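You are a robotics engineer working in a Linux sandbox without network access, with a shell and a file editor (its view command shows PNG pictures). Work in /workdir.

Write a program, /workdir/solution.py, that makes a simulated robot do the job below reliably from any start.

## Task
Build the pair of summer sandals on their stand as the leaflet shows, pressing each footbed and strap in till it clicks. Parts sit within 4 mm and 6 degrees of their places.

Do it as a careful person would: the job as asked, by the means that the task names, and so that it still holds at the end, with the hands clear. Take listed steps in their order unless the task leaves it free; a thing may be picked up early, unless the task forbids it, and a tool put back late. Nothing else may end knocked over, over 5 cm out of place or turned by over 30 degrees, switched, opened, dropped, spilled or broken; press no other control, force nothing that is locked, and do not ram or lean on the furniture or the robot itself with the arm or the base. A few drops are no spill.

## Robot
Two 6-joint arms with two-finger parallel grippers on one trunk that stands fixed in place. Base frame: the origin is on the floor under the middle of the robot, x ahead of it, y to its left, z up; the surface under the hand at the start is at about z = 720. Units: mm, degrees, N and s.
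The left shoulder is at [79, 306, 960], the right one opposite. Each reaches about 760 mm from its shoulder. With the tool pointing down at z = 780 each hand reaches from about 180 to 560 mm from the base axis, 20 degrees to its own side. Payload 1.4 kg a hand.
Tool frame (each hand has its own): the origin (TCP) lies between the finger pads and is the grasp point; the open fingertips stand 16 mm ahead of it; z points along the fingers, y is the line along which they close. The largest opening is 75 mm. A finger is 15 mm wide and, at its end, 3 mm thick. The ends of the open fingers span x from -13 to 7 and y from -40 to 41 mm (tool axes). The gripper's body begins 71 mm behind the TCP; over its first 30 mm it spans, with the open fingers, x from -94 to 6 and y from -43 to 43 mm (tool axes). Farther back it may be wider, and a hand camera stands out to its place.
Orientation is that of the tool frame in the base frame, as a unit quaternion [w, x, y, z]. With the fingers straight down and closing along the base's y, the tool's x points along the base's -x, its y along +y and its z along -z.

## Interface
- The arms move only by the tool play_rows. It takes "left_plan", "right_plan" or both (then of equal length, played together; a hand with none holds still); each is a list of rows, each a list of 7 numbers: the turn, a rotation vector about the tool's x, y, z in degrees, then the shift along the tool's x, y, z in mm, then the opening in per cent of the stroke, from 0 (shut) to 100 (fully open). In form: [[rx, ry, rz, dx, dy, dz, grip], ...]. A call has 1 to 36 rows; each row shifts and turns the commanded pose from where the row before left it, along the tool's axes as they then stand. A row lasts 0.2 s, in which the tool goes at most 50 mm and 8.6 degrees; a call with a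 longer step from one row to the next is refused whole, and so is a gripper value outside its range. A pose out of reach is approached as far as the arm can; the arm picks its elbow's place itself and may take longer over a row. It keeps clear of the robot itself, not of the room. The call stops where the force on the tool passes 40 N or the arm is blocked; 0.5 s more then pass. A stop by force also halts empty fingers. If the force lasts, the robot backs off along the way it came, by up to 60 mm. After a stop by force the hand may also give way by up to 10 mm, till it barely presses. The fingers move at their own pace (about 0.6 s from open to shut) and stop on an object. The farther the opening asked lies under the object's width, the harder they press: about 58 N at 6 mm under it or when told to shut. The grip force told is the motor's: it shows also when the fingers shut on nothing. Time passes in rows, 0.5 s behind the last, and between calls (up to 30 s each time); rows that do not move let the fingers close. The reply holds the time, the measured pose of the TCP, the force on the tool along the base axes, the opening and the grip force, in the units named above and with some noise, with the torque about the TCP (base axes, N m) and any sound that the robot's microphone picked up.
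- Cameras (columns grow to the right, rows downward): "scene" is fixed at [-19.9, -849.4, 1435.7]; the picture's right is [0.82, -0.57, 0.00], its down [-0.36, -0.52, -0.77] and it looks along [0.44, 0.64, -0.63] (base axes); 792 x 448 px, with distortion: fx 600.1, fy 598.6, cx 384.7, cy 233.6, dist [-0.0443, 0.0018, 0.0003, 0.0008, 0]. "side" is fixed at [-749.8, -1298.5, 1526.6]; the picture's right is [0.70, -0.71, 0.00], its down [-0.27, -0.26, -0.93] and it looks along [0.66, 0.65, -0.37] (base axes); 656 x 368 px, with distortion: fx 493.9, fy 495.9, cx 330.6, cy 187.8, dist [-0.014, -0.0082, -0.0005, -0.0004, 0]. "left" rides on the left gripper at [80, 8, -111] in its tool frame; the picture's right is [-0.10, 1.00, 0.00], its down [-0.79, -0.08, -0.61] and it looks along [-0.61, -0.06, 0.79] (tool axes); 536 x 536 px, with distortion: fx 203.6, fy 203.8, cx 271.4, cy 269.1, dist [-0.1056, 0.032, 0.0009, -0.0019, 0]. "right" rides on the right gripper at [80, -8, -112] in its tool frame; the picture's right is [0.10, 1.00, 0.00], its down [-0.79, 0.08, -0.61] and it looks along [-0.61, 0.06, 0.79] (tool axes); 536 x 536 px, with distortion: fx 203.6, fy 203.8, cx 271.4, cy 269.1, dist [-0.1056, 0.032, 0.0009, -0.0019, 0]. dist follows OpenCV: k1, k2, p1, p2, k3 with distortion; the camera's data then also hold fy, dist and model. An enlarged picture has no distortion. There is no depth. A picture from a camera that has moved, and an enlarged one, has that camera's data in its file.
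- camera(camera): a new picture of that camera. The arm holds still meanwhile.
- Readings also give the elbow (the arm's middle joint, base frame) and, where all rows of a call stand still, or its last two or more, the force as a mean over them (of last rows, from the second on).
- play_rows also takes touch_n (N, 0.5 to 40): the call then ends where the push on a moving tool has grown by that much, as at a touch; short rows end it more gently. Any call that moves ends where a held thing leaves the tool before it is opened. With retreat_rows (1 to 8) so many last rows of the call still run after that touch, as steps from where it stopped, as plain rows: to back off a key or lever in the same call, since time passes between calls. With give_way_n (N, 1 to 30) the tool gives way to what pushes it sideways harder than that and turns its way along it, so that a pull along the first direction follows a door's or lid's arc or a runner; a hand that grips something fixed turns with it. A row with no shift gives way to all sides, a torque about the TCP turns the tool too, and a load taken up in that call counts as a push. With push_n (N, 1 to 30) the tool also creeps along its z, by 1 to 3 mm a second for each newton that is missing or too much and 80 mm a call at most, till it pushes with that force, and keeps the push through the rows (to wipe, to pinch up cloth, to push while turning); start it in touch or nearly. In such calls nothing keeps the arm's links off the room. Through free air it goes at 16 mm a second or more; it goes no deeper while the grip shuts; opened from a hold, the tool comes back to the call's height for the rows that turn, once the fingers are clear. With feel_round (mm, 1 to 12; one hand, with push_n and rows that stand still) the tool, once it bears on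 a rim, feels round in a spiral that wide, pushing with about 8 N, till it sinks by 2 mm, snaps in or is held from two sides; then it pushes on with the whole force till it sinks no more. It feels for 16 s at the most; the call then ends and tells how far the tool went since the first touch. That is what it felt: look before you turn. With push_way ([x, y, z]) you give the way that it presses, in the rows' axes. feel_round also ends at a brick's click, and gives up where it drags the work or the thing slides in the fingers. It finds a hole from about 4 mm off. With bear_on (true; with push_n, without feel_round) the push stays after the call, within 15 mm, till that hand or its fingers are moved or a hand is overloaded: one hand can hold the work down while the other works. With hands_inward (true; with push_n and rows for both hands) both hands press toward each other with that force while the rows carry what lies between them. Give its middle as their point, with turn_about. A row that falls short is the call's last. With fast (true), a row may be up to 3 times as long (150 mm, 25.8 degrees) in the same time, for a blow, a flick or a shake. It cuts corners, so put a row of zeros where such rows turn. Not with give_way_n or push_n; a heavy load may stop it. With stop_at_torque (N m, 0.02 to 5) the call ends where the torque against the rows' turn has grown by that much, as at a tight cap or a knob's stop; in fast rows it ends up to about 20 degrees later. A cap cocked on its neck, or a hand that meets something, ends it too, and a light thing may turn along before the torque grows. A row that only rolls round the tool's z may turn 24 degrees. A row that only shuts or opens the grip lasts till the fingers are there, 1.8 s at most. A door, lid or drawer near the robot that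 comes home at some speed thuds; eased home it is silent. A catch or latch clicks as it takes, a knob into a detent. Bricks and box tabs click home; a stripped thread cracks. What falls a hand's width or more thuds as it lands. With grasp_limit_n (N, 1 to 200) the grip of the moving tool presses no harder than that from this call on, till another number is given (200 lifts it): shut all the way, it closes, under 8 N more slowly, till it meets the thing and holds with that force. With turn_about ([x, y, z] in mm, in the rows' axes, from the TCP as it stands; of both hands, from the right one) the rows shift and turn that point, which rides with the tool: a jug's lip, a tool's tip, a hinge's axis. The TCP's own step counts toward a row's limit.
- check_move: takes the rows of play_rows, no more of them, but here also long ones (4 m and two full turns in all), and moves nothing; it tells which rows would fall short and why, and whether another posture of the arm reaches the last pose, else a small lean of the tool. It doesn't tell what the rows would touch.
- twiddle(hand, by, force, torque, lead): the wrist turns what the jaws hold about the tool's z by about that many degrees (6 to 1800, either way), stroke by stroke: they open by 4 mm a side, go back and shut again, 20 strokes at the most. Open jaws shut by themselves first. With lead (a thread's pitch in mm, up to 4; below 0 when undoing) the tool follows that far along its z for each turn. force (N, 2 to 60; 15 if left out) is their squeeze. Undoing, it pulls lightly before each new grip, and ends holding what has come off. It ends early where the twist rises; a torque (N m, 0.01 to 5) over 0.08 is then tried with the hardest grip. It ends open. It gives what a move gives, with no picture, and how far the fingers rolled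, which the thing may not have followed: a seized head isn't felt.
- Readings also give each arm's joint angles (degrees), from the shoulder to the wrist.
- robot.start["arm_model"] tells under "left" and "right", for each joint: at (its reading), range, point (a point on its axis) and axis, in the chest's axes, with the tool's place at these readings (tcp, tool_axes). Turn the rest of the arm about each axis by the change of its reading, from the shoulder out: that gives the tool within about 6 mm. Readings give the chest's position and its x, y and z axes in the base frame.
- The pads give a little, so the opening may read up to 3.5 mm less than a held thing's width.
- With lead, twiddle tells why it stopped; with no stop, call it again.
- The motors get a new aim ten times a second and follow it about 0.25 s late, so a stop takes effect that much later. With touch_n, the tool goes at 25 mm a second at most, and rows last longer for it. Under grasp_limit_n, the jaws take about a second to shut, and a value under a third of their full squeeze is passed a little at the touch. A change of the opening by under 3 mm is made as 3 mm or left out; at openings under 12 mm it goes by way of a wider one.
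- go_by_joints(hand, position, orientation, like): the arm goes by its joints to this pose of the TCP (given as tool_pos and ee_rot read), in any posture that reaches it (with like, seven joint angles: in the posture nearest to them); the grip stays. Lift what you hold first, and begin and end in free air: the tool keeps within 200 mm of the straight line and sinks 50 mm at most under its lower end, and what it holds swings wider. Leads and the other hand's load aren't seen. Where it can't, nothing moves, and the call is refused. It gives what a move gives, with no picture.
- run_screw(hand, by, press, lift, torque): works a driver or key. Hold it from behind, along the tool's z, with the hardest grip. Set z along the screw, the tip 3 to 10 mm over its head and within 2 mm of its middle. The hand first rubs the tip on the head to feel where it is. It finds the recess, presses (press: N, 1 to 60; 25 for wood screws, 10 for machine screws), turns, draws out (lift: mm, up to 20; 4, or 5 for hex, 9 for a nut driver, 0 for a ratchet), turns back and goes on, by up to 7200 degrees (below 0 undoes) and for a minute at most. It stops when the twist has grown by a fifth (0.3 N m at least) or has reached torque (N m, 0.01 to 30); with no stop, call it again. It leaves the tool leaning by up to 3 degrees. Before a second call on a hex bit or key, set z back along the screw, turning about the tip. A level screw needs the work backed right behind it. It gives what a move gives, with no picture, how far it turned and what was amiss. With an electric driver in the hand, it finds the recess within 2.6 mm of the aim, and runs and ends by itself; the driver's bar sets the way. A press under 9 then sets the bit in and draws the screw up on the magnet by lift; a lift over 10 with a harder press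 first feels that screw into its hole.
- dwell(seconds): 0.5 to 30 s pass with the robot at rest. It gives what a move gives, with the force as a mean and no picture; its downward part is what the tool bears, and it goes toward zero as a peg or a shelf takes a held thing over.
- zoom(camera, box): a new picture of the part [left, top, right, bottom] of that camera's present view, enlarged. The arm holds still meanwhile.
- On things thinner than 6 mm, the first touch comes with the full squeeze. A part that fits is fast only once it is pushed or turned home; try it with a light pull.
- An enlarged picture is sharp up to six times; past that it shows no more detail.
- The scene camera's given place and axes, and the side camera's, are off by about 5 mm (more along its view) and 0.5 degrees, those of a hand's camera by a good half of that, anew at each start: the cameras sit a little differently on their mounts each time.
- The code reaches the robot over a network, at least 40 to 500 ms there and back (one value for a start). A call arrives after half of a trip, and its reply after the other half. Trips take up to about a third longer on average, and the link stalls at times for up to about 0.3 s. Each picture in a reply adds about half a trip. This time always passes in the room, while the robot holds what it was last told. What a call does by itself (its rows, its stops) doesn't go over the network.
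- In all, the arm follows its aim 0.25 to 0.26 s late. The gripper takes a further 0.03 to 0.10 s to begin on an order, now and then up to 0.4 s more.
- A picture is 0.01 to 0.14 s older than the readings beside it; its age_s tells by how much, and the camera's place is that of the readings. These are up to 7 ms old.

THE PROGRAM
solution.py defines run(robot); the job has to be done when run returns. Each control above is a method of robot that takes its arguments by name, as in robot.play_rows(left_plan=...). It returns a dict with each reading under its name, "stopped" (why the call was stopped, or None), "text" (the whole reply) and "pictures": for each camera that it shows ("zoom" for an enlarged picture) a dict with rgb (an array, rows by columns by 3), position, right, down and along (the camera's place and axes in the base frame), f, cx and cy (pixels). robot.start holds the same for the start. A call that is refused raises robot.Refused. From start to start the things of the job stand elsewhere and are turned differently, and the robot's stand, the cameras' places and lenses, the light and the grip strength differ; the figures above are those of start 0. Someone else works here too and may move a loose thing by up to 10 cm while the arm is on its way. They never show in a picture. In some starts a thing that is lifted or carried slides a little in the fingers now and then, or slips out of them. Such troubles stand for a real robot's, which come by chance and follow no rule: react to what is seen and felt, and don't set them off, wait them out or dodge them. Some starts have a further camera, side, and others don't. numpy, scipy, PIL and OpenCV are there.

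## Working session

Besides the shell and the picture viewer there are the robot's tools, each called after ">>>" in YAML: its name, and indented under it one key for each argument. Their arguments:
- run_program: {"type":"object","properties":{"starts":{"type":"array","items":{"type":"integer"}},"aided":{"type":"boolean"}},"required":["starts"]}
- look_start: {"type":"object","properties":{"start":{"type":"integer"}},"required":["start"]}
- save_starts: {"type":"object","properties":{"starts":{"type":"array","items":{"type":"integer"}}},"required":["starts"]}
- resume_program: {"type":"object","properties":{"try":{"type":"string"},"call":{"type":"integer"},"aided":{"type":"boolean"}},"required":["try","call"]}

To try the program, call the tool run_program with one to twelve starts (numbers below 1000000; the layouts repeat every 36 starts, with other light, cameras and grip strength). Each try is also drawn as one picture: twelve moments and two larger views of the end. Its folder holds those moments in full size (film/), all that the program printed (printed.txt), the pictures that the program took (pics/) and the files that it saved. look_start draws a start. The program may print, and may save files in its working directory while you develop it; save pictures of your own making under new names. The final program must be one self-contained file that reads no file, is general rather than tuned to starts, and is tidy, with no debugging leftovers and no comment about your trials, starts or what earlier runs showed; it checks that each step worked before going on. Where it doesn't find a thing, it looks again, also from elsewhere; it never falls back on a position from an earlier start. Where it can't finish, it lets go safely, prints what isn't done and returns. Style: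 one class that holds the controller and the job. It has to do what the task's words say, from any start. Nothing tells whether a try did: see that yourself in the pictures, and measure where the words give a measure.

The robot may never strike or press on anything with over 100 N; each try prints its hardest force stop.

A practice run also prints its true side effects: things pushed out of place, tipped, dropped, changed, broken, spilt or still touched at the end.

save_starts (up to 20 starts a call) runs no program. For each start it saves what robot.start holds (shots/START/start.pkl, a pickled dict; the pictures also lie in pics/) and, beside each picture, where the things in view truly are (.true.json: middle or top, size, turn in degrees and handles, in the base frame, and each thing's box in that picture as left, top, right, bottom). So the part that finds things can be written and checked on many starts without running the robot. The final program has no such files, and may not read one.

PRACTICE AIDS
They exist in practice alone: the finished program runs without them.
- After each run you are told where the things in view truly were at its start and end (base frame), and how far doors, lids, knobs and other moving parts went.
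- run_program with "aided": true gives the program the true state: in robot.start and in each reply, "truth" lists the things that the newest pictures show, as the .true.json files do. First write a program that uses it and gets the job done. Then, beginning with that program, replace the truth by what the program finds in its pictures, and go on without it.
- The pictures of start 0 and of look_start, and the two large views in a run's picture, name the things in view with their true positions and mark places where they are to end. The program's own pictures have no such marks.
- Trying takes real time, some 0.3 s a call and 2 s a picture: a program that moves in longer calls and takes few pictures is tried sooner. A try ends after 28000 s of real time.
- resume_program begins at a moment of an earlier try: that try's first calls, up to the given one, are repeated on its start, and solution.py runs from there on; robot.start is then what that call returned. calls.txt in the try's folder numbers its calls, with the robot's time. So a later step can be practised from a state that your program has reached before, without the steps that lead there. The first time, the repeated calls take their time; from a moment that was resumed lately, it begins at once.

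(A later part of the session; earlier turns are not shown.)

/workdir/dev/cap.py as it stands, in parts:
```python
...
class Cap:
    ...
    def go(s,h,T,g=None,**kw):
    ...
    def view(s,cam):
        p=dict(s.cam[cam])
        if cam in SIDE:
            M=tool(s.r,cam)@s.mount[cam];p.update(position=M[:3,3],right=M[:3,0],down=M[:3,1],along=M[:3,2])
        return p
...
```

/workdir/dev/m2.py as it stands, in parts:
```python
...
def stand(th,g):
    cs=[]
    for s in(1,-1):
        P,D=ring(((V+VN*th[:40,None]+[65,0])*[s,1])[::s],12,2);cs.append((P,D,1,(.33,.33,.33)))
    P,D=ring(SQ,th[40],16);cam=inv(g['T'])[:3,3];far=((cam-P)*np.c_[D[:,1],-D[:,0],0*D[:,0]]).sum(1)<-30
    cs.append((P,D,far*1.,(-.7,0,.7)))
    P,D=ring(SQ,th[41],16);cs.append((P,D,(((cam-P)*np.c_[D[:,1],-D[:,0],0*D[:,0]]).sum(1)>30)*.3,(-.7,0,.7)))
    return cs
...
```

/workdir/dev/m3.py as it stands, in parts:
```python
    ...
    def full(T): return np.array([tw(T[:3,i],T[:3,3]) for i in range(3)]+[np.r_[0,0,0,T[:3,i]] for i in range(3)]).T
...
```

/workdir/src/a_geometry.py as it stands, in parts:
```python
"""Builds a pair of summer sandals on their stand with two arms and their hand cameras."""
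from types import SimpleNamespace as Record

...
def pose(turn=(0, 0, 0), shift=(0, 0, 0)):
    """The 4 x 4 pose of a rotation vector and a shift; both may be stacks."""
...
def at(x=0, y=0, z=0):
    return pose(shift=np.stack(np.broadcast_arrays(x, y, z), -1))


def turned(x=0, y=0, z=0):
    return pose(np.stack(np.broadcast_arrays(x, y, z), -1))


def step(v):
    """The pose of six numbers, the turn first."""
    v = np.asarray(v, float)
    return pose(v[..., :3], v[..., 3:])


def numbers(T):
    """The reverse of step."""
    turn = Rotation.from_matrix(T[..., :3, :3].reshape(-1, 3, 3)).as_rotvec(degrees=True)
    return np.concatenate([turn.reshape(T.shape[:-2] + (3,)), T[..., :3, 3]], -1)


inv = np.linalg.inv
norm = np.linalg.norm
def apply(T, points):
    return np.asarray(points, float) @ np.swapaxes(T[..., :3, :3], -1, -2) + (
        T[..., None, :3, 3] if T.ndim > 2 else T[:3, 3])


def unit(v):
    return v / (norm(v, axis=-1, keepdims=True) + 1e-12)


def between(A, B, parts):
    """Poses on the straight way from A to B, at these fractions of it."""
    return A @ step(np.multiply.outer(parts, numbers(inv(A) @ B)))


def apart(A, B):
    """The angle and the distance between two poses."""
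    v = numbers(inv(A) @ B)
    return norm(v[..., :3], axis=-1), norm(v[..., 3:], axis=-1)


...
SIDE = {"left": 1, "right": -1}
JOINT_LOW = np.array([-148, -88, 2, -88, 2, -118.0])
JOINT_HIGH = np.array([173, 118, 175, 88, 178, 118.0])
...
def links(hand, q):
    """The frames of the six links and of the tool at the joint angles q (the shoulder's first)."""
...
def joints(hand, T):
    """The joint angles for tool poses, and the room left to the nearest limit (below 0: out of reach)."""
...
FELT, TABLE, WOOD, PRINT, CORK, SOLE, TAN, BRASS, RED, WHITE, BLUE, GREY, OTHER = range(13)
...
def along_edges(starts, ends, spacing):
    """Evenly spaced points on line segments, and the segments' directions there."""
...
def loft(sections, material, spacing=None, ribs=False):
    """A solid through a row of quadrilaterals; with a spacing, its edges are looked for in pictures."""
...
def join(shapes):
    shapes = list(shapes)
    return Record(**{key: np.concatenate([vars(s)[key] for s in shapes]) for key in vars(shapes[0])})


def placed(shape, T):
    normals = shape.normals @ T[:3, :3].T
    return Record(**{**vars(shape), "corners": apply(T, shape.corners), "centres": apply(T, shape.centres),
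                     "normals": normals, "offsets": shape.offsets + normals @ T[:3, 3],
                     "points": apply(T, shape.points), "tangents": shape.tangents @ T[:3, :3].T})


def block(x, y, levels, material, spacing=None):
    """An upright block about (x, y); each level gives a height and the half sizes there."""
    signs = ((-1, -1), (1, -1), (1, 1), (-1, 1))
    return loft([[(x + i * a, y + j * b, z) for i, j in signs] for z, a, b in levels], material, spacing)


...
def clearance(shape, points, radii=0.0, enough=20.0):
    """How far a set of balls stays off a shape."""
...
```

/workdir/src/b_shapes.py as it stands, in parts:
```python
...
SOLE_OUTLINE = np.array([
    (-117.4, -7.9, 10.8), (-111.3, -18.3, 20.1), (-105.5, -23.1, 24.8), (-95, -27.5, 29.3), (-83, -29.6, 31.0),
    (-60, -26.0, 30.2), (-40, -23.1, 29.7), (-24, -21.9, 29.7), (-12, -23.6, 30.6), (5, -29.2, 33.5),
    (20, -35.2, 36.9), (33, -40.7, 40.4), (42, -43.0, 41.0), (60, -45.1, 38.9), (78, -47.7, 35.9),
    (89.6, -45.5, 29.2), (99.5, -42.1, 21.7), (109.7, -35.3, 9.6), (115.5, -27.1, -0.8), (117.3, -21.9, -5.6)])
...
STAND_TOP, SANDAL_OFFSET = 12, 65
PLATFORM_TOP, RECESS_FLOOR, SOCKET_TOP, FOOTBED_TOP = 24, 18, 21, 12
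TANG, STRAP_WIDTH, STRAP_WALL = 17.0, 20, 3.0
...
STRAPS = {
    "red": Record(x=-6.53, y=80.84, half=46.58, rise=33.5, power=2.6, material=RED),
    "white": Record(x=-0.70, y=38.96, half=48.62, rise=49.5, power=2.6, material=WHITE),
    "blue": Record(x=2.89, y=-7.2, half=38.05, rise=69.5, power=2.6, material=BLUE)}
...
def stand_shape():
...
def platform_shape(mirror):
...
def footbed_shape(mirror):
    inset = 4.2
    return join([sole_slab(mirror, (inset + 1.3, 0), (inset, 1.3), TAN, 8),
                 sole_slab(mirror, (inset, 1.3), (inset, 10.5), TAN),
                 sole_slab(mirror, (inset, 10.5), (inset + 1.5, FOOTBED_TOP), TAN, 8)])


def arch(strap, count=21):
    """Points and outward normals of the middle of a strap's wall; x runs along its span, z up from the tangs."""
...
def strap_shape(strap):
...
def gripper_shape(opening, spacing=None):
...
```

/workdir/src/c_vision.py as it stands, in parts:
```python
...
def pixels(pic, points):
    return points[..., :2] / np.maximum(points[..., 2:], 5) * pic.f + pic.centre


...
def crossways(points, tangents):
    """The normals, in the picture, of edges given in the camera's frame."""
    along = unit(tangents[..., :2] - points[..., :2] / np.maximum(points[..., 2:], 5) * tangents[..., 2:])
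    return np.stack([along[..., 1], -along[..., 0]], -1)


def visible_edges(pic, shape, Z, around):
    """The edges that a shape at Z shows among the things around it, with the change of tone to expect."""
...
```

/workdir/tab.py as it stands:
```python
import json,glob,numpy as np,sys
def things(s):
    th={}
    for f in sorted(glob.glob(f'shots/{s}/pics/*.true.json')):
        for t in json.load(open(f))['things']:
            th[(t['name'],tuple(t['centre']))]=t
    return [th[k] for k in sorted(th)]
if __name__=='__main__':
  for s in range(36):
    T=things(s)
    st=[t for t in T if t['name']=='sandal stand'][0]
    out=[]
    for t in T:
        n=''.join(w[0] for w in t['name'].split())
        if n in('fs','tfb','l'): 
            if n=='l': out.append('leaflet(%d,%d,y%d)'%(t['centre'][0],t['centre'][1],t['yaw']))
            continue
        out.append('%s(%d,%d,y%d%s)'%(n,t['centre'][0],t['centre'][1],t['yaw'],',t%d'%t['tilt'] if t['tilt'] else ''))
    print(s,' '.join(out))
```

>>> run_program:
  starts: [2]
  aided: true

```text
start 2: the program ran to its end; ended at 54 s after 39 calls; force stops 0; side effects: sa stand is still touched; picture: runs/010_start2/film.png
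truly, at the start (base frame, mm): sandal stand middle [400.0, -84.0, 740.0], turned -90.0 degrees; left cork platform middle [429.0, 127.0, 741.0], turned -90.0 degrees; right cork platform middle [430.0, -294.0, 741.0], turned -90.0 degrees; left footbed middle [431.0, -421.0, 735.0], turned -90.0 degrees; red toe strap middle [366.0, -504.0, 739.0], turned -155.0 degrees; white middle strap middle [258.0, 298.0, 763.0], turned -90.0 degrees; blue instep strap middle [261.0, -339.0, 773.0], turned -90.0 degrees; right footbed middle [428.0, 253.0, 735.0], turned -90.0 degrees; red toe strap middle [438.0, 334.0, 755.0], turned 0.0 degrees; white middle strap middle [513.0, -606.0, 730.0], turned 23.0 degrees; blue instep strap middle [259.0, 171.0, 773.0], turned -90.0 degrees; floral shorts middle [359.0, 469.0, 754.0], its own corners (two of the hem, then the upper outer ends) [[349.0, 423.0, 721.0], [478.0, 432.0, 721.0], [477.0, 536.0, 725.0], [329.0, 562.0, 722.0]], the middle of its top edge [435.0, 489.0, 721.0], 18% lying open; teal felt board middle [395.0, -84.0, 728.0], turned -90.0 degrees
truly, at the end (base frame, mm): sandal stand middle [400.0, -84.0, 740.0], turned -90.0 degrees; left cork platform middle [429.0, 127.0, 741.0], turned -90.0 degrees; right cork platform middle [430.0, -294.0, 741.0], turned -90.0 degrees; left footbed middle [431.0, -421.0, 735.0], turned -90.0 degrees; red toe strap middle [366.0, -504.0, 739.0], turned -155.0 degrees; white middle strap middle [258.0, 298.0, 763.0], turned -90.0 degrees; blue instep strap middle [261.0, -339.0, 773.0], turned -90.0 degrees; right footbed middle [428.0, 253.0, 735.0], turned -90.0 degrees; red toe strap middle [438.0, 334.0, 755.0], turned 0.0 degrees; white middle strap middle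 [513.0, -606.0, 730.0], turned 23.0 degrees; blue instep strap middle [259.0, 171.0, 773.0], turned -90.0 degrees; teal felt board middle [395.0, -84.0, 728.0], turned -90.0 degrees; floral shorts middle [359.0, 469.0, 754.0], its own corners (two of the hem, then the upper outer ends) [[349.0, 423.0, 721.0], [478.0, 432.0, 721.0], [477.0, 536.0, 725.0], [329.0, 562.0, 722.0]], the middle of its top edge [435.0, 489.0, 721.0], 18% lying open; leaflet middle [694.0, -150.0, 853.0], turned -92.0 degrees
 now lies on the row's line, as far along as the tool got [399.5 -84.9 759.6]
[400.  -84.4 759.6] [-0.3, -0.1, 0.2]
-2 [401.5 -83.1 759.2] [-0.1, -0.2, -0.2] None
-2 [401.5 -83.1 759. ] [0.2, -0.6, 0.7] None
-2 [401.4 -82.9 759. ] [-0.6, -0.2, 2.6] None
-2 [401.3 -82.8 758.9] [-0.8, -0.5, 3.4] None
-2 [401.3 -82.8 758.8] [-1.5, -1.2, 5.4] None
-2 [401.3 -82.6 758.6] [-1.1, -2.0, 6.6] None
4 [401.5 -82.7 759.1] [-0.8, 0.3, 4.1] None
4 [401.4 -82.7 759.1] [-0.6, -1.4, 2.7] None
4 [401.3 -82.3 759.6] [0.7, -0.6, 1.0] None
4 [398.9 -84.4 760. ] [0.9, 1.1, -0.3] None
10 [398.5 -84.6 769.8] [-0.5, -0.7, 0.1] None
t: 45.4
left_tool_pos: [382.0, 435.6, 948.3]
left_ee_rot: [0.003, -0.001, 1.0, 0.005]
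left_ft_force: [-0.4, -0.5, -0.7]
left_mean force: [0.0, 0.13, 0.07]
left_moment: [0.03, -0.02, 0.0]
left_opening: 75.1
left_grasp_force: 0.0
left_joint angles: [-20.1, 26.1, 0.0, 79.6, 73.9, 90.5, -20.1]
left_elbow: [187.9, 346.9, 1197.0]
right_tool_pos: [400.9, -83.2, 758.2]
right_ee_rot: [0.133, 0.0, 0.991, 0.0]
right_ft_force: [-3.2, -2.0, 12.2]
right_mean force: [-1.6, -1.0, 5.82]
right_moment: [-0.06, 0.05, -0.03]
right_opening: 0.0
right_grasp_force: 37.4
right_joint angles: [32.6, 40.3, 0.0, 102.7, 24.1, 98.2, 31.7]
right_elbow: [220.9, -196.9, 1160.9]
right joints allow a turn about the tool's z of: [80.0, -150.0]
chest position: [-0.1, -0.0, 959.9]
chest axes: [[1.0, 0.0, 0.0002], [0.0, 1.0, 0.0], [-0.0002, 0.0, 1.0]]
t: 48.7
left_tool_pos: [382.0, 435.6, 948.3]
left_ee_rot: [0.003, -0.001, 1.0, 0.005]
left_ft_force: [0.1, 0.2, -0.2]
left_mean force: [-0.01, 0.05, 0.06]
left_moment: [0.01, -0.02, -0.01]
left_opening: 75.1
left_grasp_force: 0.1
left_joint angles: [-20.1, 26.1, 0.0, 79.6, 73.9, 90.5, -20.1]
left_elbow: [187.9, 346.9, 1197.0]
right_tool_pos: [400.9, -83.5, 756.9]
right_ee_rot: [0.131, -0.007, 0.991, -0.003]
right_ft_force: [-6.6, -3.5, 25.4]
right_mean force: [-6.7, -3.45, 22.22]
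right_moment: [0.0, 0.09, 0.0]
right_opening: 0.0
right_grasp_force: 37.1
right_joint angles: [32.7, 40.7, 0.0, 102.1, 24.6, 98.3, 31.0]
right_elbow: [221.9, -196.1, 1160.1]
right joints allow a turn about the tool's z of: [80.0, -150.0]
chest position: [-0.3, -0.0, 959.9]
chest axes: [[1.0, 0.0, 0.0005], [0.0, 1.0, 0.0], [-0.0005, 0.0, 1.0]]
0 [400.9 -83.6 756.9] [-7.5, -3.7, 23.7] None
5 [401.  -83.7 757.2] [-4.6, -3.1, 21.2] None
5 [401.2 -83.7 757.8] [-5.0, -2.7, 17.7] None
5 [401.  -83.4 757.9] [-4.8, -1.9, 17.0] None
10 [401.4 -83.5 758.7] [-2.2, -1.4, 10.4] None
```

```bash
cd /workdir; head -48 runs/010_start2/printed.txt | grep -v '^left_' | cut -c1-260
```

```text
big       dq [-0.24  0.39 -0.02 -0.44  0.02  0.1 ] dp [ 1.7 -0.9 -2.4] F [-0.6, -0.7, -0.2] 
dwell     dq [-0.21  0.45 -0.07 -0.38  0.12  0.12] dp [ 1.7 -1.  -2.6] F [-0.1, -0.4, -0.9] 
q+2.00    dq [-0.3   0.73 -0.34  0.03  0.25 -0.12] dp [ 1.43 -2.36 -3.3 ] F [1.4, 0.6, 0.5] 
q+0.20    dq [-0.35  0.48 -0.03 -0.2  -0.04 -0.1 ] dp [ 0.89 -2.13 -2.88] F [0.0, -0.3, 0.4] 
q+0.20    dq [ 0.05  0.53 -0.2  -0.23  0.12 -0.1 ] dp [ 0.54  0.28 -2.63] F [1.6, 1.0, -1.4] 
q-0.20    dq [-0.17  0.26 -0.22 -0.21 -0.02 -0.19] dp [ 1.89 -0.13 -0.88] F [0.1, -0.1, 0.6] 
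q-0.20    dq [-0.28  0.02 -0.13 -0.23 -0.23 -0.37] dp [ 2.13 -0.26  0.3 ] F [-0.9, -0.4, -0.1] 
q-0.20    dq [-0.38 -0.19  0.27 -0.53 -0.33 -0.55] dp [ 1.68 -1.12  0.21] F [-1.1, -0.7, -0.7] 
q-0.20    dq [-0.14 -0.22 -0.16  0.   -0.02 -0.05] dp [1.93 0.2  1.95] F [-1.3, -0.5, 0.2] 
q-0.20    dq [-0.19 -0.25 -0.01 -0.06 -0.08 -0.17] dp [ 1.48 -0.41  1.63] F [-0.1, -0.9, -0.7] 
q-0.20    dq [-0.23 -0.21 -0.14  0.02 -0.22 -0.28] dp [ 1.73 -0.14  1.83] F [0.5, 0.0, 0.1] 
q-2.00    dq [-0.12 -0.21 -0.2  -0.08 -0.   -0.09] dp [2.32 0.37 2.35] F [-0.8, -1.1, 0.5] 
q-5.00    dq [-0.07 -0.45 -0.37 -0.19 -0.06  0.09] dp [3.3  1.29 5.93] F [-1.5, -1.1, -1.1] 
q+1.00    dq [ 0.18  0.31 -0.46  0.85  0.07  0.06] dp [-1.79  0.53 -1.04] F [0.1, 0.3, 0.9] 
q+5.00    dq [ 0.1   0.13 -0.08  0.52  0.04 -0.  ] dp [-2.04 -0.63 -0.69] F [1.7, 1.0, 0.5] 
dwell     dq [ 0.1   0.12 -0.14  0.6   0.05  0.11] dp [-1.94 -0.53 -0.39] F [-0.3, -0.3, -0.6] 
over      dq [ 0.15  0.16  0.04 -0.14 -0.02 -0.08] dp [-0.7  0.8 -1.2] F [-1.5, 0.2, 0.7] 
down5     dq [ 0.01  0.18  0.17 -0.21 -0.1  -0.08] dp [-0.9 -0.2 -1.8] F [-0.7, 0.5, -1.4] 
down5     dq [ 0.14  0.38  0.06 -0.12 -0.05 -0.07] dp [-1.5  0.3 -2.7] F [1.3, 1.3, 1.4] 
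stopped stopped in row 1 (right hand): the force on the tool changed by as much as was asked; the commanded pose now lies on the row's line, as far along as the tool got
touch     dq [-0.01  2.69  0.74 -3.77 -0.2  -0.01] dp [  0.5   0.9 -19.6] F [0.0, 0.5, 0.0] stopped in row 1 (right hand): the force on the tool changed by as much as was asked; the commanded pose now lies on the row's line, as far along as the tool got
t: 30.3
right_tool_pos: [399.5, -84.9, 759.6]
right_ee_rot: [0.129, 0.0, 0.992, -0.003]
right_ft_force: [0.0, 0.5, 0.0]
right_moment: [-0.01, -0.01, 0.01]
right_opening: 0.0
right_grasp_force: 37.7
right_joint angles: [32.4, 40.1, 0.0, 102.5, 25.0, 98.1, 31.6]
right_elbow: [219.9, -198.0, 1162.0]
right joints allow a turn about the tool's z of: [80.0, -150.0]
chest position: [0.1, -0.0, 959.9]
chest axes: [[1.0, 0.0, 0.0], [0.0, 1.0, 0.0], [0.0, 0.0, 1.0]]
stopped in row 1 (right hand): the force on the tool changed by as much as was asked; the commanded pose now lies on the row's line, as far along as the tool got [399.5 -84.9 759.6]
[400.  -84.4 759.6] [-0.3, -0.1, 0.2]
-2 [401.5 -83.1 759.2] [-0.1, -0.2, -0.2] None
-2 [401.5 -83.1 759. ] [0.2, -0.6, 0.7] None
-2 [401.4 -82.9 759. ] [-0.6, -0.2, 2.6] None
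-2 [401.3 -82.8 758.9] [-0.8, -0.5, 3.4] None
-2 [401.3 -82.8 758.8] [-1.5, -1.2, 5.4] None
```

```bash
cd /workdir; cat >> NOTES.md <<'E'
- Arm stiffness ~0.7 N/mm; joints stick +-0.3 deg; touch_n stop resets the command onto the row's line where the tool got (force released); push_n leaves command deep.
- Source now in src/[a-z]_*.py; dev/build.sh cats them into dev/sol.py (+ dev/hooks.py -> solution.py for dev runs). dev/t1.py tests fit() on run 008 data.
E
cat >> src/b_shapes.py <<'E'

def board_shape():
    """The felt board with its strap holders; the origin lies on the felt."""
    shapes = [block(0, 0, [(-9, 440, 165), (-0.1, 440, 165)], WOOD, 25), block(0, 0, [(-1, 435, 160), (0, 435, 160)], FELT, 25)]
    for side in (1, -1):
        for end in (1, -1):
            shapes += [block(side * x + end * STRAPS[name].half, -135, [(0, 7, 11), (8, 7, 11)], WOOD)
                       for name, x in (("blue", 255), ("white", 380))]
            shapes.append(block(side * 418, 45 + end * STRAPS["red"].half, [(0, 11, 7), (8, 11, 7)], WOOD))
    return join(shapes)


def limb_balls(hand, q, camera):
    """Balls that cover the arm from the elbow to the gripper's motor, with the camera and its stick."""
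    frames = links(hand, q)
    stick = np.linspace((-15, 0, -150), camera, 9)
    groups = ((frames[2], np.linspace((0, 0, 0), (245, 0, 60), 7), 45), (frames[3], [(0, 0, -37), (45, 0, -74)], 40),
              (frames[6], np.linspace((-44, 0, -112), (-44, 0, -166), 4), 33), (frames[6], stick[:-1], 10),
              (frames[6], stick[-1:], 20))
    return (np.concatenate([apply(T, centres) for T, centres, _ in groups], -2),
            np.concatenate([[radius] * len(centres) for _, centres, radius in groups]))


def gripper_balls(opening):
    """Points over the skin of the gripper, dense at the fingertips, and the room to keep round each."""
    body, *fingers = gripper_shape(opening).corners
    grid = np.array([(x, y, z) for x in np.linspace(-94, 6, 8) for y in np.linspace(-43, 43, 7) for z in (-71, -101)])
    fingers = np.array(fingers)
    points = np.concatenate([along_edges(fingers[:, :4], fingers[:, 4:], 3.5)[0], fingers[:, :4].reshape(-1, 3), grid,
                             along_edges(fingers[:, :4], np.roll(fingers[:, :4], 1, 1), 9)[0]])
    return points, np.clip(-points[:, 2] / 50, 0, 1.5)


# ----------------------------------------------------------------------------- ways to hold the parts


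def hold(T, width, gap, away, cost):
    """A tool pose in a part's frame, the width held, the play to open by, and the way that the hand comes from."""
    return Record(T=T, width=width, opening=width + gap, away=np.array(away, float), cost=cost)


def tip_at(attitude, point, direction):
    """The tool pose of this attitude whose fingertips reach just as far as point, along direction."""
    tips = apply(attitude, [(6, 0, 15.5), (-4.6, 0, 15.5)])
    middle = tips.mean(0)
    return at(*(point - middle - np.asarray(direction) * ((tips - middle) @ direction).max())) @ attitude


def sole_holds(mirror, inset, level, stations):
    """Across a sole's narrow part, with the fingertips level above its underside."""
    holds = []
    for rank, y in enumerate(stations):
        inner, outer = (np.interp([y - 8, y + 8], SOLE_OUTLINE[:, 0], SOLE_OUTLINE[:, k]) for k in (1, 2))
        middle = mirror * (inner + outer) / 2
        for yaw in (90, -90):
            for lean in range(-21, 50, 7):
                attitude = turned(z=yaw - np.degrees((middle[1] - middle[0]) / 16)) @ turned(y=180 - lean)
                T = tip_at(attitude, np.array([middle.mean(), y, level]), (0, 0, -1))
                holds += [hold(T, (outer - inner).mean() - 2 * inset, gap, (0, 0, 1),
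                               rank + (lean / 25) ** 2 + 2 * (gap < 12)) for gap in (18, 9)]
    return holds


def strap_holds(strap):
    """From above by the two edges of the crown, or from either side by the faces of the wall."""
    holds = []
    for half_turn in (turned(), turned(z=180)):
        for lean in range(-45, 46, 15):
            T = half_turn @ at(z=strap.rise) @ turned(y=180 - lean) @ at(5, 0, -4)
            holds.append(hold(T, STRAP_WIDTH, 14, (0, 0, 1), (lean / 30) ** 2))
        line, normals = arch(strap, 13)
        for k in (6, 1, 3, 9, 11):
            for flip in (1, -1):
                closing = flip * normals[k]
                wall = np.eye(4)
                wall[:3, :3] = np.c_[np.cross(closing, (0, 1, 0)), closing, (0, 1, 0)]
                for swing in range(-15, 46, 10):
                    for depth in (6, 2):
                        attitude = wall @ turned(y=-swing)
                        point = line[k] + (0, depth, 0) + wall[:3, 0] * 6 * np.tan(np.radians(18 - swing))
                        holds.append(hold(half_turn @ tip_at(attitude, point, (0, 1, 0)), STRAP_WALL, 18,
                                          half_turn[:3, 1] * -1, 1 + ((swing - 15) / 30) ** 2 + 2 * (depth < 4) + (k != 6)))
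                        holds[-1].aside = k != 6
    return holds

E
cat > src/d_control.py <<'E'

# ----------------------------------------------------------------------------- the controller and the job

TABLE_Z, FELT_Z = 720, 729
STROKE = 75
# What is unknown about an arm, and by how much: joint offsets, its base, the camera's mount, sag, and play.
OFFSETS, BASE, MOUNT, SAG, PLAY = slice(0, 6), slice(6, 12), slice(12, 18), slice(18, 22), slice(22, 28)
PLAY_SPREAD = np.array([0.08, 0.08, 0.08, 0.12, 0.12, 0.15])
ARM_SPREAD = np.r_[[1.8] * 6, 0.8, 1, 0.5, 3, 3, 3, 0.35, 0.35, 0.35, 3, 3, 5, 0.15, 0.15, 0.3, 0.4, PLAY_SPREAD]
LINK_MASSES = ((1.2, (0, 0, 130)), (0.9, (120, 0, 50)), (0.45, (20, 0, -55)), (0.4, (0, 0, -15)), (0.7, (-3, 0, -75)))
WORK_CENTRE = at(450, 0, 740)
PARKED = np.array([-40, 0, 95, 80, 90, 0.0])


def weight_torques(hand, q):
    """The torques (N m) that the arm's own weight puts on its second to fifth joints."""
    frames = links(hand, q)[1:6]
    axes = [T[..., :3, 1] for T in frames[:3]] + [SIDE[hand] * frames[3][..., :3, 0]]
    centres = [(T @ np.r_[centre, 1])[..., :3] for T, (_, centre) in zip(frames, LINK_MASSES)]
    return np.stack([sum((np.cross(centres[k] - frames[j][..., :3, 3], (0, 0, -0.00981 * LINK_MASSES[k][0])) * axis).sum(-1)
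                         for k in range(j, 5)) for j, axis in enumerate(axes)], -1)


class SandalBuilder:
    """Keeps a running estimate of the arms' errors and of where all things are, and builds the sandals with it."""

    def __init__(self, robot):
        self.robot, self.rng = robot, np.random.default_rng(1)
        self.state, self.covariance = np.zeros(0), np.zeros((0, 0))
        self.arms = [self.new_arm(hand) for hand in SIDE]
        self.things, self.clicks = [], 0
        self.board = self.new_thing("board", "board", board_shape())
        self.stand = self.new_thing("stand", "stand", stand_shape())
        self.steps = [[], []] + [[] for _ in STRAPS]
        for side, mirror in (("left", -1), ("right", 1)):
            platform = self.new_thing(f"{side} platform", "platform", platform_shape(mirror),
                                      sole_holds(mirror, 0, 7, (-42, -52)))
            footbed = self.new_thing(f"{side} footbed", "footbed", footbed_shape(mirror),
                                     sole_holds(mirror, 4.2, 4, (-28, -42)))
            seats = [(platform, self.stand, at(mirror * SANDAL_OFFSET, 0, STAND_TOP)), (footbed, platform, at(z=RECESS_FLOOR))]
            seats += [(self.new_thing(f"{colour} strap", "strap", strap_shape(strap), strap_holds(strap), strap), platform,
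                       at(mirror * strap.x, strap.y, SOCKET_TOP)) for colour, strap in STRAPS.items()]
            for tasks, (part, parent, T) in zip(self.steps, seats):
                tasks.append(Record(name=part.name, parent=parent, T=T, side=side, done=False))

    def new_arm(self, hand):
        lens = self.robot.start["pictures"][hand]
        arm = Record(hand=hand, lens=lens, slot=self.allot(ARM_SPREAD), q=None, grip=100.0, load=None)
        self.read(arm, self.robot.start)
        camera = at(*lens["position"])
        camera[:3, :3] = Rotation.from_matrix(np.c_[lens["right"], lens["down"], lens["along"]]).as_matrix()
        arm.mount, arm.command, arm.lead = inv(arm.reading) @ camera, arm.reading, np.eye(4)
        return arm

    def new_thing(self, name, kind, shape, holds=(), strap=None):
        self.things.append(Record(name=name, kind=kind, shape=shape, holds=holds, strap=strap, origin=None, holder=None,
                                  slot=self.allot(np.ones(6)), seat=None, fixed=False, shunned=[]))
        return self.things[-1]

    # ------------------------------------------------------------------------- the estimate

    def allot(self, spread):
        """Adds unknowns to the estimate and tells their place in it."""
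        slot = slice(len(self.state), len(self.state) + len(spread))
        self.state, self.covariance = np.pad(self.state, (0, len(spread))), np.pad(self.covariance, (0, len(spread)))
        self.covariance[slot, slot] = np.diag(np.square(spread))
        return slot

    def assume(self, thing, T, spread, holder=None):
        """Starts a thing's estimate afresh at T, in the room or in a hand, with a spread along those axes."""
        thing.origin, thing.holder = T, holder
        self.state[thing.slot] = self.covariance[thing.slot] = self.covariance[:, thing.slot] = 0
        self.doubt(thing, spread)

    def doubt(self, thing, spread):
        axes = np.kron(np.eye(2), thing.origin[:3, :3])
        self.covariance[thing.slot, thing.slot] += axes.T @ np.diag(np.square(spread)) @ axes

    def tool(self, arm, state=None):
        """Where the tool truly is."""
        errors = (self.state if state is None else state)[..., arm.slot]
        q = arm.q + errors[..., OFFSETS] + errors[..., PLAY]
        q[..., 1:5] += errors[..., SAG] * weight_torques(arm.hand, arm.q)
        return WORK_CENTRE @ step(errors[..., BASE]) @ inv(WORK_CENTRE) @ links(arm.hand, q)[-1]

    def camera(self, arm, state=None):
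        errors = (self.state if state is None else state)[..., arm.slot]
        return self.tool(arm, state) @ arm.mount @ step(errors[..., MOUNT])

    def where(self, thing, state=None):
        T = thing.origin @ step((self.state if state is None else state)[..., thing.slot])
        return T if thing.holder is None else self.tool(thing.holder, state) @ T

    def solve(self, arm, T):
        """The joint readings at which the tool truly is at T, and the room left to the arm's limits."""
        errors = self.state[arm.slot]
        q, room = joints(arm.hand, WORK_CENTRE @ inv(step(errors[BASE])) @ inv(WORK_CENTRE) @ T)
        q[..., 1:5] -= errors[SAG] * weight_torques(arm.hand, q)
        q -= errors[OFFSETS] + errors[PLAY]
        return q, np.minimum(room, np.minimum(q - JOINT_LOW, JOINT_HIGH - q).min(-1))

    def linearise(self, predict, state):
        """A predicted pose, and how it changes with each unknown."""
        poses = predict(state + 1e-3 * np.eye(len(state) + 1, len(state), -1))
        return poses[0], numbers(inv(poses[0]) @ poses[1:]).T / 1e-3

    def spread_of(self, predict):
        slopes = self.linearise(predict, self.state)[1]
        return slopes @ self.covariance @ slopes.T

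    def absorb(self, predict, result):
        """Takes a fitted pose into the estimate: an iterated Kalman step."""
        state = self.state
        for _ in range(3):
            Z, slopes = self.linearise(predict, state)
            spread = slopes @ self.covariance @ slopes.T
            spread += np.diag(np.r_[[0.08] * 3, [0.15] * 3] ** 2 + 0.002 * np.diag(spread))
            gain = self.covariance @ slopes.T @ inv(np.eye(6) + result.information @ spread)
            miss = numbers(inv(Z) @ result.Z) + slopes @ (state - self.state)
            state = self.state + gain @ (result.information @ miss + result.pull)
        covariance = self.covariance - gain @ result.information @ slopes @ self.covariance
        self.state, self.covariance = state, (covariance + covariance.T) / 2

    def scene(self, without=(), arms=(), keep_out=False):
        """The table, the known things and these arms as one shape; with keep_out, also where no hand may go."""
        shapes = [block(450, 0, [(TABLE_Z - 40, 420, 1000), (TABLE_Z, 420, 1000)], TABLE)]
        shapes += [placed(thing.shape, self.where(thing)) for thing in self.things
                   if thing.origin is not None and not any(thing is other for other in without)]
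        for arm in arms:
            shapes.append(placed(gripper_shape(arm.opening), self.tool(arm)))
            centres, radii = limb_balls(arm.hand, joints(arm.hand, self.tool(arm))[0], arm.mount[:3, 3])
            shapes += [block(x, y, [(z - r, r, r), (z + r, r, r)], GREY) for (x, y, z), r in zip(centres, 0.85 * radii)]
        if keep_out and self.board.origin is not None:
            leaflet = loft([[(x, y + lean, z) for x, y in ((-300, 185), (300, 185), (300, 400), (-300, 400))]
                            for z, lean in ((-9, 0), (270, 80))], OTHER)
            shapes.append(placed(leaflet, self.where(self.board)))
        return join(shapes)

    def other(self, arm):
        return self.arms[arm is self.arms[0]]

    # ------------------------------------------------------------------------- moving

    def read(self, arm, reply):
        w, x, y, z = reply[f"{arm.hand}_ee_rot"]
        arm.reading = pose(Rotation.from_quat([x, y, z, w]).as_rotvec(degrees=True), reply[f"{arm.hand}_tool_pos"])
        arm.opening, before, arm.q = reply[f"{arm.hand}_opening"], arm.q, joints(arm.hand, arm.reading)[0]
        if before is not None:
            kept = np.exp(-norm(arm.q - before) / 40)
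            play = np.arange(len(self.state))[arm.slot][PLAY]
            self.state[play] *= kept
            self.covariance[play] *= kept
            self.covariance[:, play] *= kept
            self.covariance[play, play] += (1 - kept ** 2) * PLAY_SPREAD ** 2

    def play(self, arm, poses, **options):
        """Leads the command through these poses, in the frame of the readings. Tells why it stopped, if it did."""
        path = [arm.command]
        for T in poses:
            angle, distance = apart(path[-1], T)
            count = int(max(angle / 8, distance / 45)) + 1
            path += list(between(path[-1], T, np.arange(1, count + 1) / count))
        path = np.array(path)
        rows = np.c_[numbers(inv(path[:-1]) @ path[1:]), np.full(len(path) - 1, arm.grip)]
        for first in range(0, len(rows), 36):
            reply = self.robot.play_rows(**{f"{arm.hand}_plan": rows[first:first + 36].tolist()}, **options)
            self.read(arm, reply)
            self.clicks += "click" in reply["text"]
            if reply["stopped"]:
                line = np.concatenate([between(A, B, np.linspace(0, 1, 60)) for A, B in zip(path, path[1:])])
                angles, distances = apart(line, arm.reading @ arm.lead)
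                arm.command = line[np.argmin(distances + angles)]
                return reply["stopped"]
        arm.command = path[-1]
        return None

    def aim(self, arm, T):
        """The reading at which the tool truly is at T."""
        q, room = self.solve(arm, T)
        if np.min(room) < 0:
            raise RuntimeError(f"a pose is out of the {arm.hand} arm's reach")
        return links(arm.hand, q)[-1]

    def slide(self, arm, T, pace=8, **options):
        """Goes straight to T, by pace mm a row."""
        start, end = arm.command @ inv(arm.lead), self.aim(arm, T)
        angle, distance = apart(start, end)
        count = int(max(distance, 3 * angle) / pace) + 1
        return self.play(arm, between(start, end, np.arange(1, count + 1) / count) @ arm.lead, **options)

    def settle(self, arm, T, tolerance=0.8, tries=6):
        """Works off what the joints' friction leaves between the tool and T. Gives the distance that remains."""
        for attempt in range(tries + 1):
            miss = inv(arm.reading) @ self.aim(arm, T)
            angle, distance = apart(np.eye(4), miss)
            if np.hypot(distance, angle) < tolerance or attempt == tries:
                break
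            if distance > 25 or self.play(arm, [arm.command @ step(0.8 * numbers(miss))]):
                raise RuntimeError(f"the {arm.hand} arm is held up")
        arm.lead = inv(arm.reading) @ arm.command
        return np.hypot(distance, angle)

    def relax(self, arm):
        """Stops leaning on whatever the hand touches."""
        if apart(arm.command, arm.reading @ arm.lead)[1] > 2:
            self.play(arm, [arm.reading @ arm.lead])

    def set_opening(self, arm, opening):
        arm.grip = float(np.clip(100 * opening / STROKE, 0, 100))
        self.play(arm, [arm.command])

    def room_for(self, arm, tools, opening, scene, load=None, enough=12.0):
        """How far the arm, and a load given in the tool's frame, stay off a scene at these tool poses."""
        tools = tools.reshape(-1, 4, 4)
        points, radii = gripper_balls(round(opening))
        if load is not None:
            points, radii = np.concatenate([points, load]), np.r_[radii, np.zeros(len(load))]
        limbs, sizes = limb_balls(arm.hand, joints(arm.hand, tools)[0], arm.mount[:3, 3])
        room = clearance(scene, limbs, sizes, enough)
        for T in tools:
            if room < 0:
                break
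            room = min(room, clearance(scene, apply(T, points), radii, enough))
        return room

    def travel(self, arm, T, opening=None):
        """Goes by the joints to T, round whatever is in the way."""
        start, load = self.tool(arm), None
        if arm.load is not None:
            load = apply(inv(start) @ self.where(arm.load), arm.load.shape.points[::3])
        scene = self.scene([arm.load], [self.other(arm)], keep_out=True)
        widest = max(arm.opening, opening or 0)
        needed = min(14, self.room_for(arm, np.array([start, T]), widest, scene, load, 20) - 1.5)
        ends = joints(arm.hand, np.array([start, T]))[0]
        for rise, inward in ((0, 0), (40, 0), (80, 0.1), (130, 0.15), (130, 0.3), (200, 0.3), (220, 0.5)):
            raised = np.array([start, T])
            raised[:, :2, 3] += inward * ((60, 300 * SIDE[arm.hand]) - raised[:, :2, 3])
            raised[:, 2, 3] = np.maximum(raised[:, 2, 3], raised[:, 2, 3].min() + rise)
            corners = np.array([ends[0], *np.clip(joints(arm.hand, raised)[0], JOINT_LOW + 6, JOINT_HIGH - 6), ends[1]])
            lengths = np.r_[0, np.cumsum(norm(np.diff(corners, axis=0) * (1.5, 1.5, 1, 0.8, 0.8, 0.6), axis=1) + 1e-6)]
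            parts = (1 - np.cos(np.linspace(0, np.pi, int(lengths[-1] / 3.5) + 4))) / 2
            route = np.stack([np.interp(parts * lengths[-1], lengths, column) for column in corners.T], 1)
            if self.room_for(arm, links(arm.hand, route)[-1], widest, scene, load, 15) >= needed:
                break
        else:
            raise RuntimeError(f"no free way for the {arm.hand} arm")
        if opening is not None:
            arm.grip = 100 * opening / STROKE
        readings = route + np.linspace(arm.q - ends[0], self.solve(arm, T)[0] - ends[1], len(route))
        arm.command, arm.lead = arm.reading, np.eye(4)
        stopped = self.play(arm, links(arm.hand, readings[1:])[-1])
        if stopped or apart(self.tool(arm), T)[1] > 25:
            raise RuntimeError(f"the {arm.hand} arm didn't get there: {stopped}")

    def park(self, arm):
        if np.abs(arm.q - PARKED).max() > 10:
            self.travel(arm, links(arm.hand, PARKED)[-1])

E
cat > src/e_seeing.py <<'E'
    # ------------------------------------------------------------------------- seeing

    def zoom(self, arm, points, margin):
        """An enlarged picture of points, given in the camera's frame; None if they are out of its view."""
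        lens, size = arm.lens, np.array(arm.lens["rgb"].shape[1::-1])
        points = points[points[:, 2] > 0.45 * norm(points, axis=1)]
        matrix = np.array([[lens["f"], 0, lens["cx"]], [0, lens["fy"], lens["cy"]], [0, 0, 1]])
        if len(points) < 2:
            return None
        uv = cv2.projectPoints(points, np.zeros(3), np.zeros(3), matrix, np.array(lens["dist"], float))[0][:, 0]
        border = margin * lens["f"] / np.median(points[:, 2])
        low, high = np.maximum(uv.min(0) - border, 0.08 * size), np.minimum(uv.max(0) + border, size * (0.92, 0.7))
        if (high - low).min() < 8:
            return None
        return picture(self.robot.zoom(camera=arm.hand, box=[int(v) for v in (*low, *high)])["pictures"]["zoom"])

    def surroundings(self, arm, thing):
        """All but this thing, in the frame of the arm's camera."""
        scene = join([self.scene([thing], [self.other(arm)]), placed(gripper_shape(arm.opening), self.tool(arm))])
        return placed(scene, inv(self.camera(arm)))

    def look(self, arm, thing, pic=None):
        """Finds a thing's pose in a picture from where the arm stands, and takes it in if it fits well."""
        def predict(state):
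            return inv(self.camera(arm, state)) @ self.where(thing, state)
        guess, spread = predict(self.state), 2.5 * self.spread_of(predict) + np.diag([0.3] * 3 + [0.5] * 3) ** 2
        if pic is None:
            pic = self.zoom(arm, apply(guess, thing.shape.points), 6 + 1.5 * np.sqrt(np.diag(spread)[3:].max()))
        if pic is None:
            return False
        result = fit(pic, thing.shape, guess, spread, self.surroundings(arm, thing), self.rng)
        if result.quality < GOOD_FIT[thing.kind]:
            return False
        self.absorb(predict, result)
        return True

    def look_at_fingers(self, arm):
        """Finds how the camera sits on the hand."""
        def predict(state):
            return inv(arm.mount @ step(state[..., arm.slot][..., MOUNT]))
        shape, guess = gripper_shape(arm.opening, 1.5), predict(self.state)
        pic = self.zoom(arm, apply(guess, shape.points), 10)
        nothing = block(0, 0, [(-20, 1, 1), (-10, 1, 1)], OTHER)
        result = fit(pic, shape, guess, 1.5 * self.spread_of(predict) + 0.01 * np.eye(6), nothing, self.rng)
        if result.quality >= GOOD_FIT["fingers"]:
            self.absorb(predict, result)
        return result.quality >= GOOD_FIT["fingers"]

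    def viewpoints(self, arm, target, distances, count=2500):
        """Tool poses in reach whose camera has the target in the free part of its view."""
        azimuth, height = self.rng.uniform(0, 2 * np.pi, count), self.rng.uniform(0.35, 1, count)
        sight = -np.c_[np.sqrt(1 - height ** 2)[:, None] * np.c_[np.cos(azimuth), np.sin(azimuth)], height]
        aside = unit(np.cross(sight, self.rng.normal(size=(count, 3))))
        tools = np.tile(np.eye(4), (count, 1, 1))
        tools[:, :3, :3] = np.stack([np.cross(aside, sight), aside, sight], -1)
        tools = tools @ turned(self.rng.uniform(-15, 15, count), self.rng.uniform(5, 16, count))
        tools[:, :3, 3] = target - sight * self.rng.uniform(*distances, (count, 1)) - tools[:, :3, :3] @ arm.mount[:3, 3]
        q, room = self.solve(arm, tools)
        return tools[(room > 10) & (np.abs(q[:, 4] - 90) < 55) & (tools[:, 0, 3] > 200)]

    def inspect(self, arm, thing, distances=(190, 300), choices=10):
        """Goes to where a look at the thing promises to tell most, and looks."""
        def predict(state):
            return self.where(thing, state)
        T, spread = predict(self.state), self.spread_of(predict)
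        scene = self.scene([arm.load], [self.other(arm)], keep_out=True)
        around = self.scene([thing], [self.other(arm)])
        wide = Record(f=400, centre=np.array([500, 600]), size=np.array([1000, 800]))
        tools = self.viewpoints(arm, apply(T, thing.shape.points).mean(0), distances)
        effort = norm((self.solve(arm, tools)[0] - arm.q) * (1, 1, 1, 0.7, 0.7, 0.5), axis=1)
        rated = []
        for k in np.argsort(effort * self.rng.uniform(0.3, 1, len(tools)))[:150]:
            if self.room_for(arm, tools[k], STROKE, scene, enough=35) < 35:
                continue
            camera = tools[k] @ arm.mount
            Z = inv(camera) @ T
            edges = visible_edges(wide, thing.shape, Z, placed(join([around, placed(gripper_shape(STROKE), tools[k])]), inv(camera)))
            normals = crossways(apply(Z, edges.points), edges.tangents @ Z[:3, :3].T)
            moves = (pixels(wide, apply(Z @ step(1e-3 * np.eye(7, 6, -1)), edges.points)) * normals).sum(-1)
            slopes = (moves[1:] - moves[0]) / 1e-3
            left = np.trace(inv(inv(spread + np.eye(6)) + (slopes * edges.weights) @ slopes.T / 10))
            sight = unit(camera[:3, 3] - T[:3, 3])
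            stale = sum(max(0, sight @ other - 0.8) * 10 for other in thing.shunned[-4:])
            rated.append((np.log(left) + effort[k] / 150 + stale, k, sight))
            if len(rated) == choices:
                break
        if not rated:
            return False
        _, k, sight = min(rated, key=lambda entry: entry[0])
        thing.shunned.append(sight)
        self.travel(arm, tools[k], STROKE)
        return self.look(arm, thing)

E
cat >> src/c_vision.py <<'E'

GOOD_FIT = {"fingers": 0.4, "board": 0.3, "stand": 0.45, "platform": 0.35, "footbed": 0.4, "strap": 0.4}

E
cat > src/g_job.py <<'E'
    # ------------------------------------------------------------------------- planning

    def ways_in(self, part, seat):
        """Poses in which a part may be let go in its seat, the best first, each with the rise to come down from."""
        T = self.where(seat.parent) @ seat.T
        if part.kind == "platform":
            return [Record(T=T, rise=14, cost=0, seat=seat)]
        if part.kind == "footbed":
            return [Record(T=T @ at(z=4), rise=6, cost=0, seat=seat)]
        return [Record(T=T @ at(z=height - TANG) @ turned(x=tilt) @ turned(z=yaw) @ at(z=TANG), rise=TANG + 4 - height,
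                       cost=height / 6 + abs(tilt) / 3, seat=seat)
                for height, lean in ((0, 0), (6, 0), (10, 0), (11, 4), (12, 8)) for tilt in {lean, -lean} for yaw in (0, 180)]

    def reach_costs(self, arm, places, holds, rise):
        """For each place of a part and each hold, how awkward it is for the arm there and a little above."""
        tools = np.asarray(places)[:, None] @ np.array([h.T for h in holds])
        room = np.minimum(self.solve(arm, tools)[1], self.solve(arm, at(z=rise) @ tools)[1])
        return np.where(room > 3, 25 / np.maximum(room, 1), np.inf)

    def can_take(self, arm, part, T, held, scene):
        """Whether the open hand gets to a part at T with this hold."""
        tools = T @ at(*np.outer(held.away, (0, 12, 25, HOVER))) @ held.T
        return (self.solve(arm, tools)[1].min() > 3 and self.room_for(arm, tools, held.opening, scene, enough=3) > 1.2
                and self.room_for(arm, tools[:3], held.opening, placed(part.shape, T), enough=3) > 1)

    def can_leave(self, arm, T, held, scene):
        """Whether the hand can bring a part down to T, open and draw back."""
        tools = np.concatenate([at(z=[0, 15, 35]) @ T @ held.T, T @ at(*np.outer(held.away, (15, 30))) @ held.T])
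        return self.solve(arm, tools)[1].min() > 3 and self.room_for(arm, tools, held.opening, scene, enough=3) > 1.0

    def plan(self, part, goals, arms=None, start=None):
        """The best arm, hold and goal for bringing a part to one of the goals without putting it down."""
        start = self.where(part) if start is None else start
        scene, options, verdicts = self.scene([part], keep_out=True), [], {}
        for arm in arms or self.arms:
            costs = (self.reach_costs(arm, [start], part.holds, 40) + [h.cost for h in part.holds]
                     + self.reach_costs(arm, [goal.T for goal in goals], part.holds, 35) + [[goal.cost] for goal in goals])
            options += [(costs[g, h], arm, h, g) for g, h in zip(*np.nonzero(np.isfinite(costs)))]
        for cost, arm, h, g in sorted(options, key=lambda option: option[0]):
            if (arm.hand, h) not in verdicts:
                verdicts[arm.hand, h] = self.can_take(arm, part, start, part.holds[h], scene)
            if verdicts[arm.hand, h] and self.can_leave(arm, goals[g].T, part.holds[h], scene):
                return Record(cost=cost, arm=arm, held=part.holds[h], goal=goals[g])
        return None

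    # ------------------------------------------------------------------------- handling

    def take(self, arm, part, held):
        """Grips a part and lifts it."""
        def tool(distance):
            return self.where(part) @ at(*(held.away * distance)) @ held.T
        expected = tool(0)
        self.park(self.other(arm))
        self.travel(arm, tool(HOVER), STROKE)
        if not self.look(arm, part):
            raise RuntimeError(f"the {part.name} isn't where it was")
        arm.grip = 100 * held.opening / STROKE
        self.slide(arm, tool(22))
        self.settle(arm, tool(22), 1.2, 3)
        if self.slide(arm, tool(1), 6, touch_n=8):
            self.slide(arm, tool(HOVER))
            raise RuntimeError(f"the fingers met something on their way to the {part.name}")
        self.settle(arm, tool(0), 1.0, 3)
        slip = numbers(inv(tool(0)) @ self.tool(arm)) * (0, 1, 0, 1, 0, 1)
        self.set_opening(arm, 0)
        if not max(held.width - 4.5, 0.4) < arm.opening < held.width + 3:
            self.set_opening(arm, held.opening)
            self.slide(arm, tool(HOVER))
            raise RuntimeError(f"the fingers missed the {part.name}")
        arm.load = part
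        self.assume(part, inv(held.T @ step(slip)), (1.5, 1.5, 1.5, 1, 0.7, 1), arm)
        self.slide(arm, at(z=40) @ self.tool(arm), 6)
        self.look(arm, part)

    def put(self, arm, held, goal):
        """Brings the held part down into its seat and lets go."""
        part, seat = arm.load, goal.seat
        within = inv(self.where(seat.parent)) @ goal.T

        def tool(rise):
            return at(z=rise) @ self.where(seat.parent) @ within @ inv(self.where(part)) @ self.tool(arm)
        self.travel(arm, tool(goal.rise + 20))
        self.doubt(part, (1.5, 2, 1.5, 1, 0.5, 1))
        self.look(arm, part)
        self.look(arm, self.stand)
        if seat.parent is not self.stand:
            self.look(arm, seat.parent)
        if part.kind == "strap" and held.width > STRAP_WALL:
            self.inspect(self.other(arm), part)
            self.look(self.other(arm), seat.parent)
        self.slide(arm, tool(goal.rise))
        self.settle(arm, tool(goal.rise))
        self.look(arm, part)
        if part.kind == "strap" and held.width > STRAP_WALL:
            self.look(self.other(arm), part)
        self.settle(arm, tool(goal.rise))
        self.slide(arm, tool(-4), 3, touch_n=8)
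        print("short by", numbers(inv(tool(0)) @ self.tool(arm)), self.tool(arm)[2, 3] - tool(0)[2, 3])
        self.look(arm, part)
        if part.kind == "strap" and held.width > STRAP_WALL:
            self.look(self.other(arm), part)
        self.relax(arm)
        self.set_opening(arm, held.opening)
        away = self.where(part)[:3, :3] @ held.away
        arm.load = None
        self.assume(part, self.where(seat.parent) @ seat.T @ at(z=1), (2, 2, 1, 1, 1, 3))
        self.slide(arm, at(*(30 * away)) @ self.tool(arm), 6)
        self.slide(arm, at(z=30) @ self.tool(arm))
        self.set_opening(arm, STROKE)
        self.look(arm, part)
        part.seat = seat
        print("seat", numbers(inv(self.where(seat.parent) @ seat.T) @ self.where(part)))

    def press(self, part, point, force):
        """Presses straight down on a point of a part with the shut fingertips."""
        spot, scene = apply(self.where(part), point), self.scene([part], keep_out=True)
        options = []
        for arm in self.arms:
            for yaw in range(-80, 81, 20):
                for lean in range(0, 51, 10):
                    T = tip_at(turned(z=yaw) @ turned(y=180 - lean), spot, (0, 0, -1))
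                    room = self.solve(arm, at(z=[25, 0, -60]) @ T)[1].min()
                    if room > 3:
                        options.append((25 / room + (lean / 25) ** 2 + apart(self.tool(arm), T)[1] / 200, arm, T))
        for _, arm, T in sorted(options, key=lambda option: option[0]):
            if self.room_for(arm, at(z=[25, -8]) @ T, 0, scene) > 3:
                break
        else:
            raise RuntimeError(f"no hand gets at the {part.name}")
        self.park(self.other(arm))
        self.travel(arm, at(z=22) @ T, 0)
        self.slide(arm, at(z=8) @ T)
        self.settle(arm, at(z=8) @ T, 1.5, 3)
        self.slide(arm, at(z=-60) @ T, 8, touch_n=force)
        self.relax(arm)
        self.slide(arm, at(z=25) @ T)
        return arm

E
sed -i 's/^STROKE = 75/STROKE, HOVER = 75, 50/' src/d_control.py
sed -i 's/^def gripper_balls/@lru_cache\ndef gripper_balls/' src/b_shapes.py
sed -i 's/^from types import/from functools import lru_cache\nfrom types import/' src/a_geometry.py
cat > dev/hooks.py <<'E'


# ---- dev hooks
import pickle,time,sys
np.set_printoptions(precision=2,suppress=True,linewidth=170)
LOG=[];CALLS=[0];TRUTH=[None]
class Spy:
    def __init__(s,r): s.r=r;s.start=r.start;s.Refused=r.Refused
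    def __getattr__(s,n):
        f=getattr(s.r,n)
        def g(**k):
            r=f(**k);CALLS[0]+=1
            if 'truth' in r: TRUTH[0]=r['truth']
            snd=[l for l in r['text'].split('\n') if 'sound' in l or 'click' in l or 'thud' in l]
            if snd or r['stopped']: print('   [%d]'%CALLS[0],snd,(r['stopped'] or '')[:110],[r.get(h+'_ft_force') for h in SIDE if h+'_plan' in k])
            return r
        return g
_picture=picture
def picture(d):
    p=_picture(d);p.data=d;p.call=CALLS[0];return p
_fit=fit;CUR=['']
def fit(pic,shape,guess,cov,around,rng):
    r=_fit(pic,shape,guess,cov,around,rng)
    print('   [%d] fit %s q=%.2f n=%d d='%(pic.call,CUR[0],r.quality,r.count),numbers(inv(guess)@r.Z))
    e=visible_edges(pic,shape,r.Z,around)
    LOG.append(dict(call=pic.call,name=CUR[0],guess=guess,cov=cov,Z=r.Z,q=r.quality,uv=pixels(pic,apply(r.Z,e.points)),signed=e.signed,around={k:(v.astype(np.float32) if v.dtype==float else v) for k,v in vars(around).items() if k not in('points','tangents','corners')},cam={k:pic.data[k] for k in('f','cx','cy')},**CUR[1]))
    return r
CUR.append({})
def wrap(name,show):
    f=getattr(SandalBuilder,name)
    def g(s,*a,**k):
        show(s,*a);return f(s,*a,**k)
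    setattr(SandalBuilder,name,g)
def _l(s,arm,t,*a): CUR[0]=arm.hand[0]+':'+t.name;CUR[1]=dict(C=s.camera(arm),jq=arm.q,opening=arm.opening,held=t.holder is not None,mount=arm.mount)
def _f(s,arm): CUR[0]=arm.hand[0]+':fingers';CUR[1]=dict(C=s.camera(arm),jq=arm.q,opening=arm.opening,mount=arm.mount)
wrap('look',_l);wrap('look_at_fingers',_f)
wrap('take',lambda s,arm,p,h:print('[%d] TAKE'%CALLS[0],arm.hand,p.name,'w',round(h.width,1),'toolz',(s.where(p)@h.T)[:3,2],'cost',round(h.cost,1)))
wrap('put',lambda s,arm,h,g:print('[%d] PUT'%CALLS[0],arm.hand,arm.load.name,'opening',arm.opening,'toolz',(g.T@h.T)[:3,2],'cost',round(g.cost,1),'q',s.solve(arm,g.T@h.T)[0]))
wrap('press',lambda s,p,*a:print('[%d] PRESS'%CALLS[0],p.name,a))
_settle=SandalBuilder.settle
def settle(s,*a,**k):
    c=CALLS[0];r=_settle(s,*a,**k);print('   settle %.1f after %d'%(r,CALLS[0]-c));return r
SandalBuilder.settle=settle
def truth_poses(t):
    n=t['name'];c=t['centre']
    if 'board' in n: return [pose((0,0,t['yaw']),(*c[:2],729))]
    if 'stand' in n: return [pose((0,0,t['yaw']),(*c[:2],729))]
    if 'strap' not in n: return [pose((0,0,t['yaw']),(*c[:2],t['foot_top_z'][0]))@at((2.3 if 'plat' in n else 3.2)*(-1 if 'left' in n else 1))]
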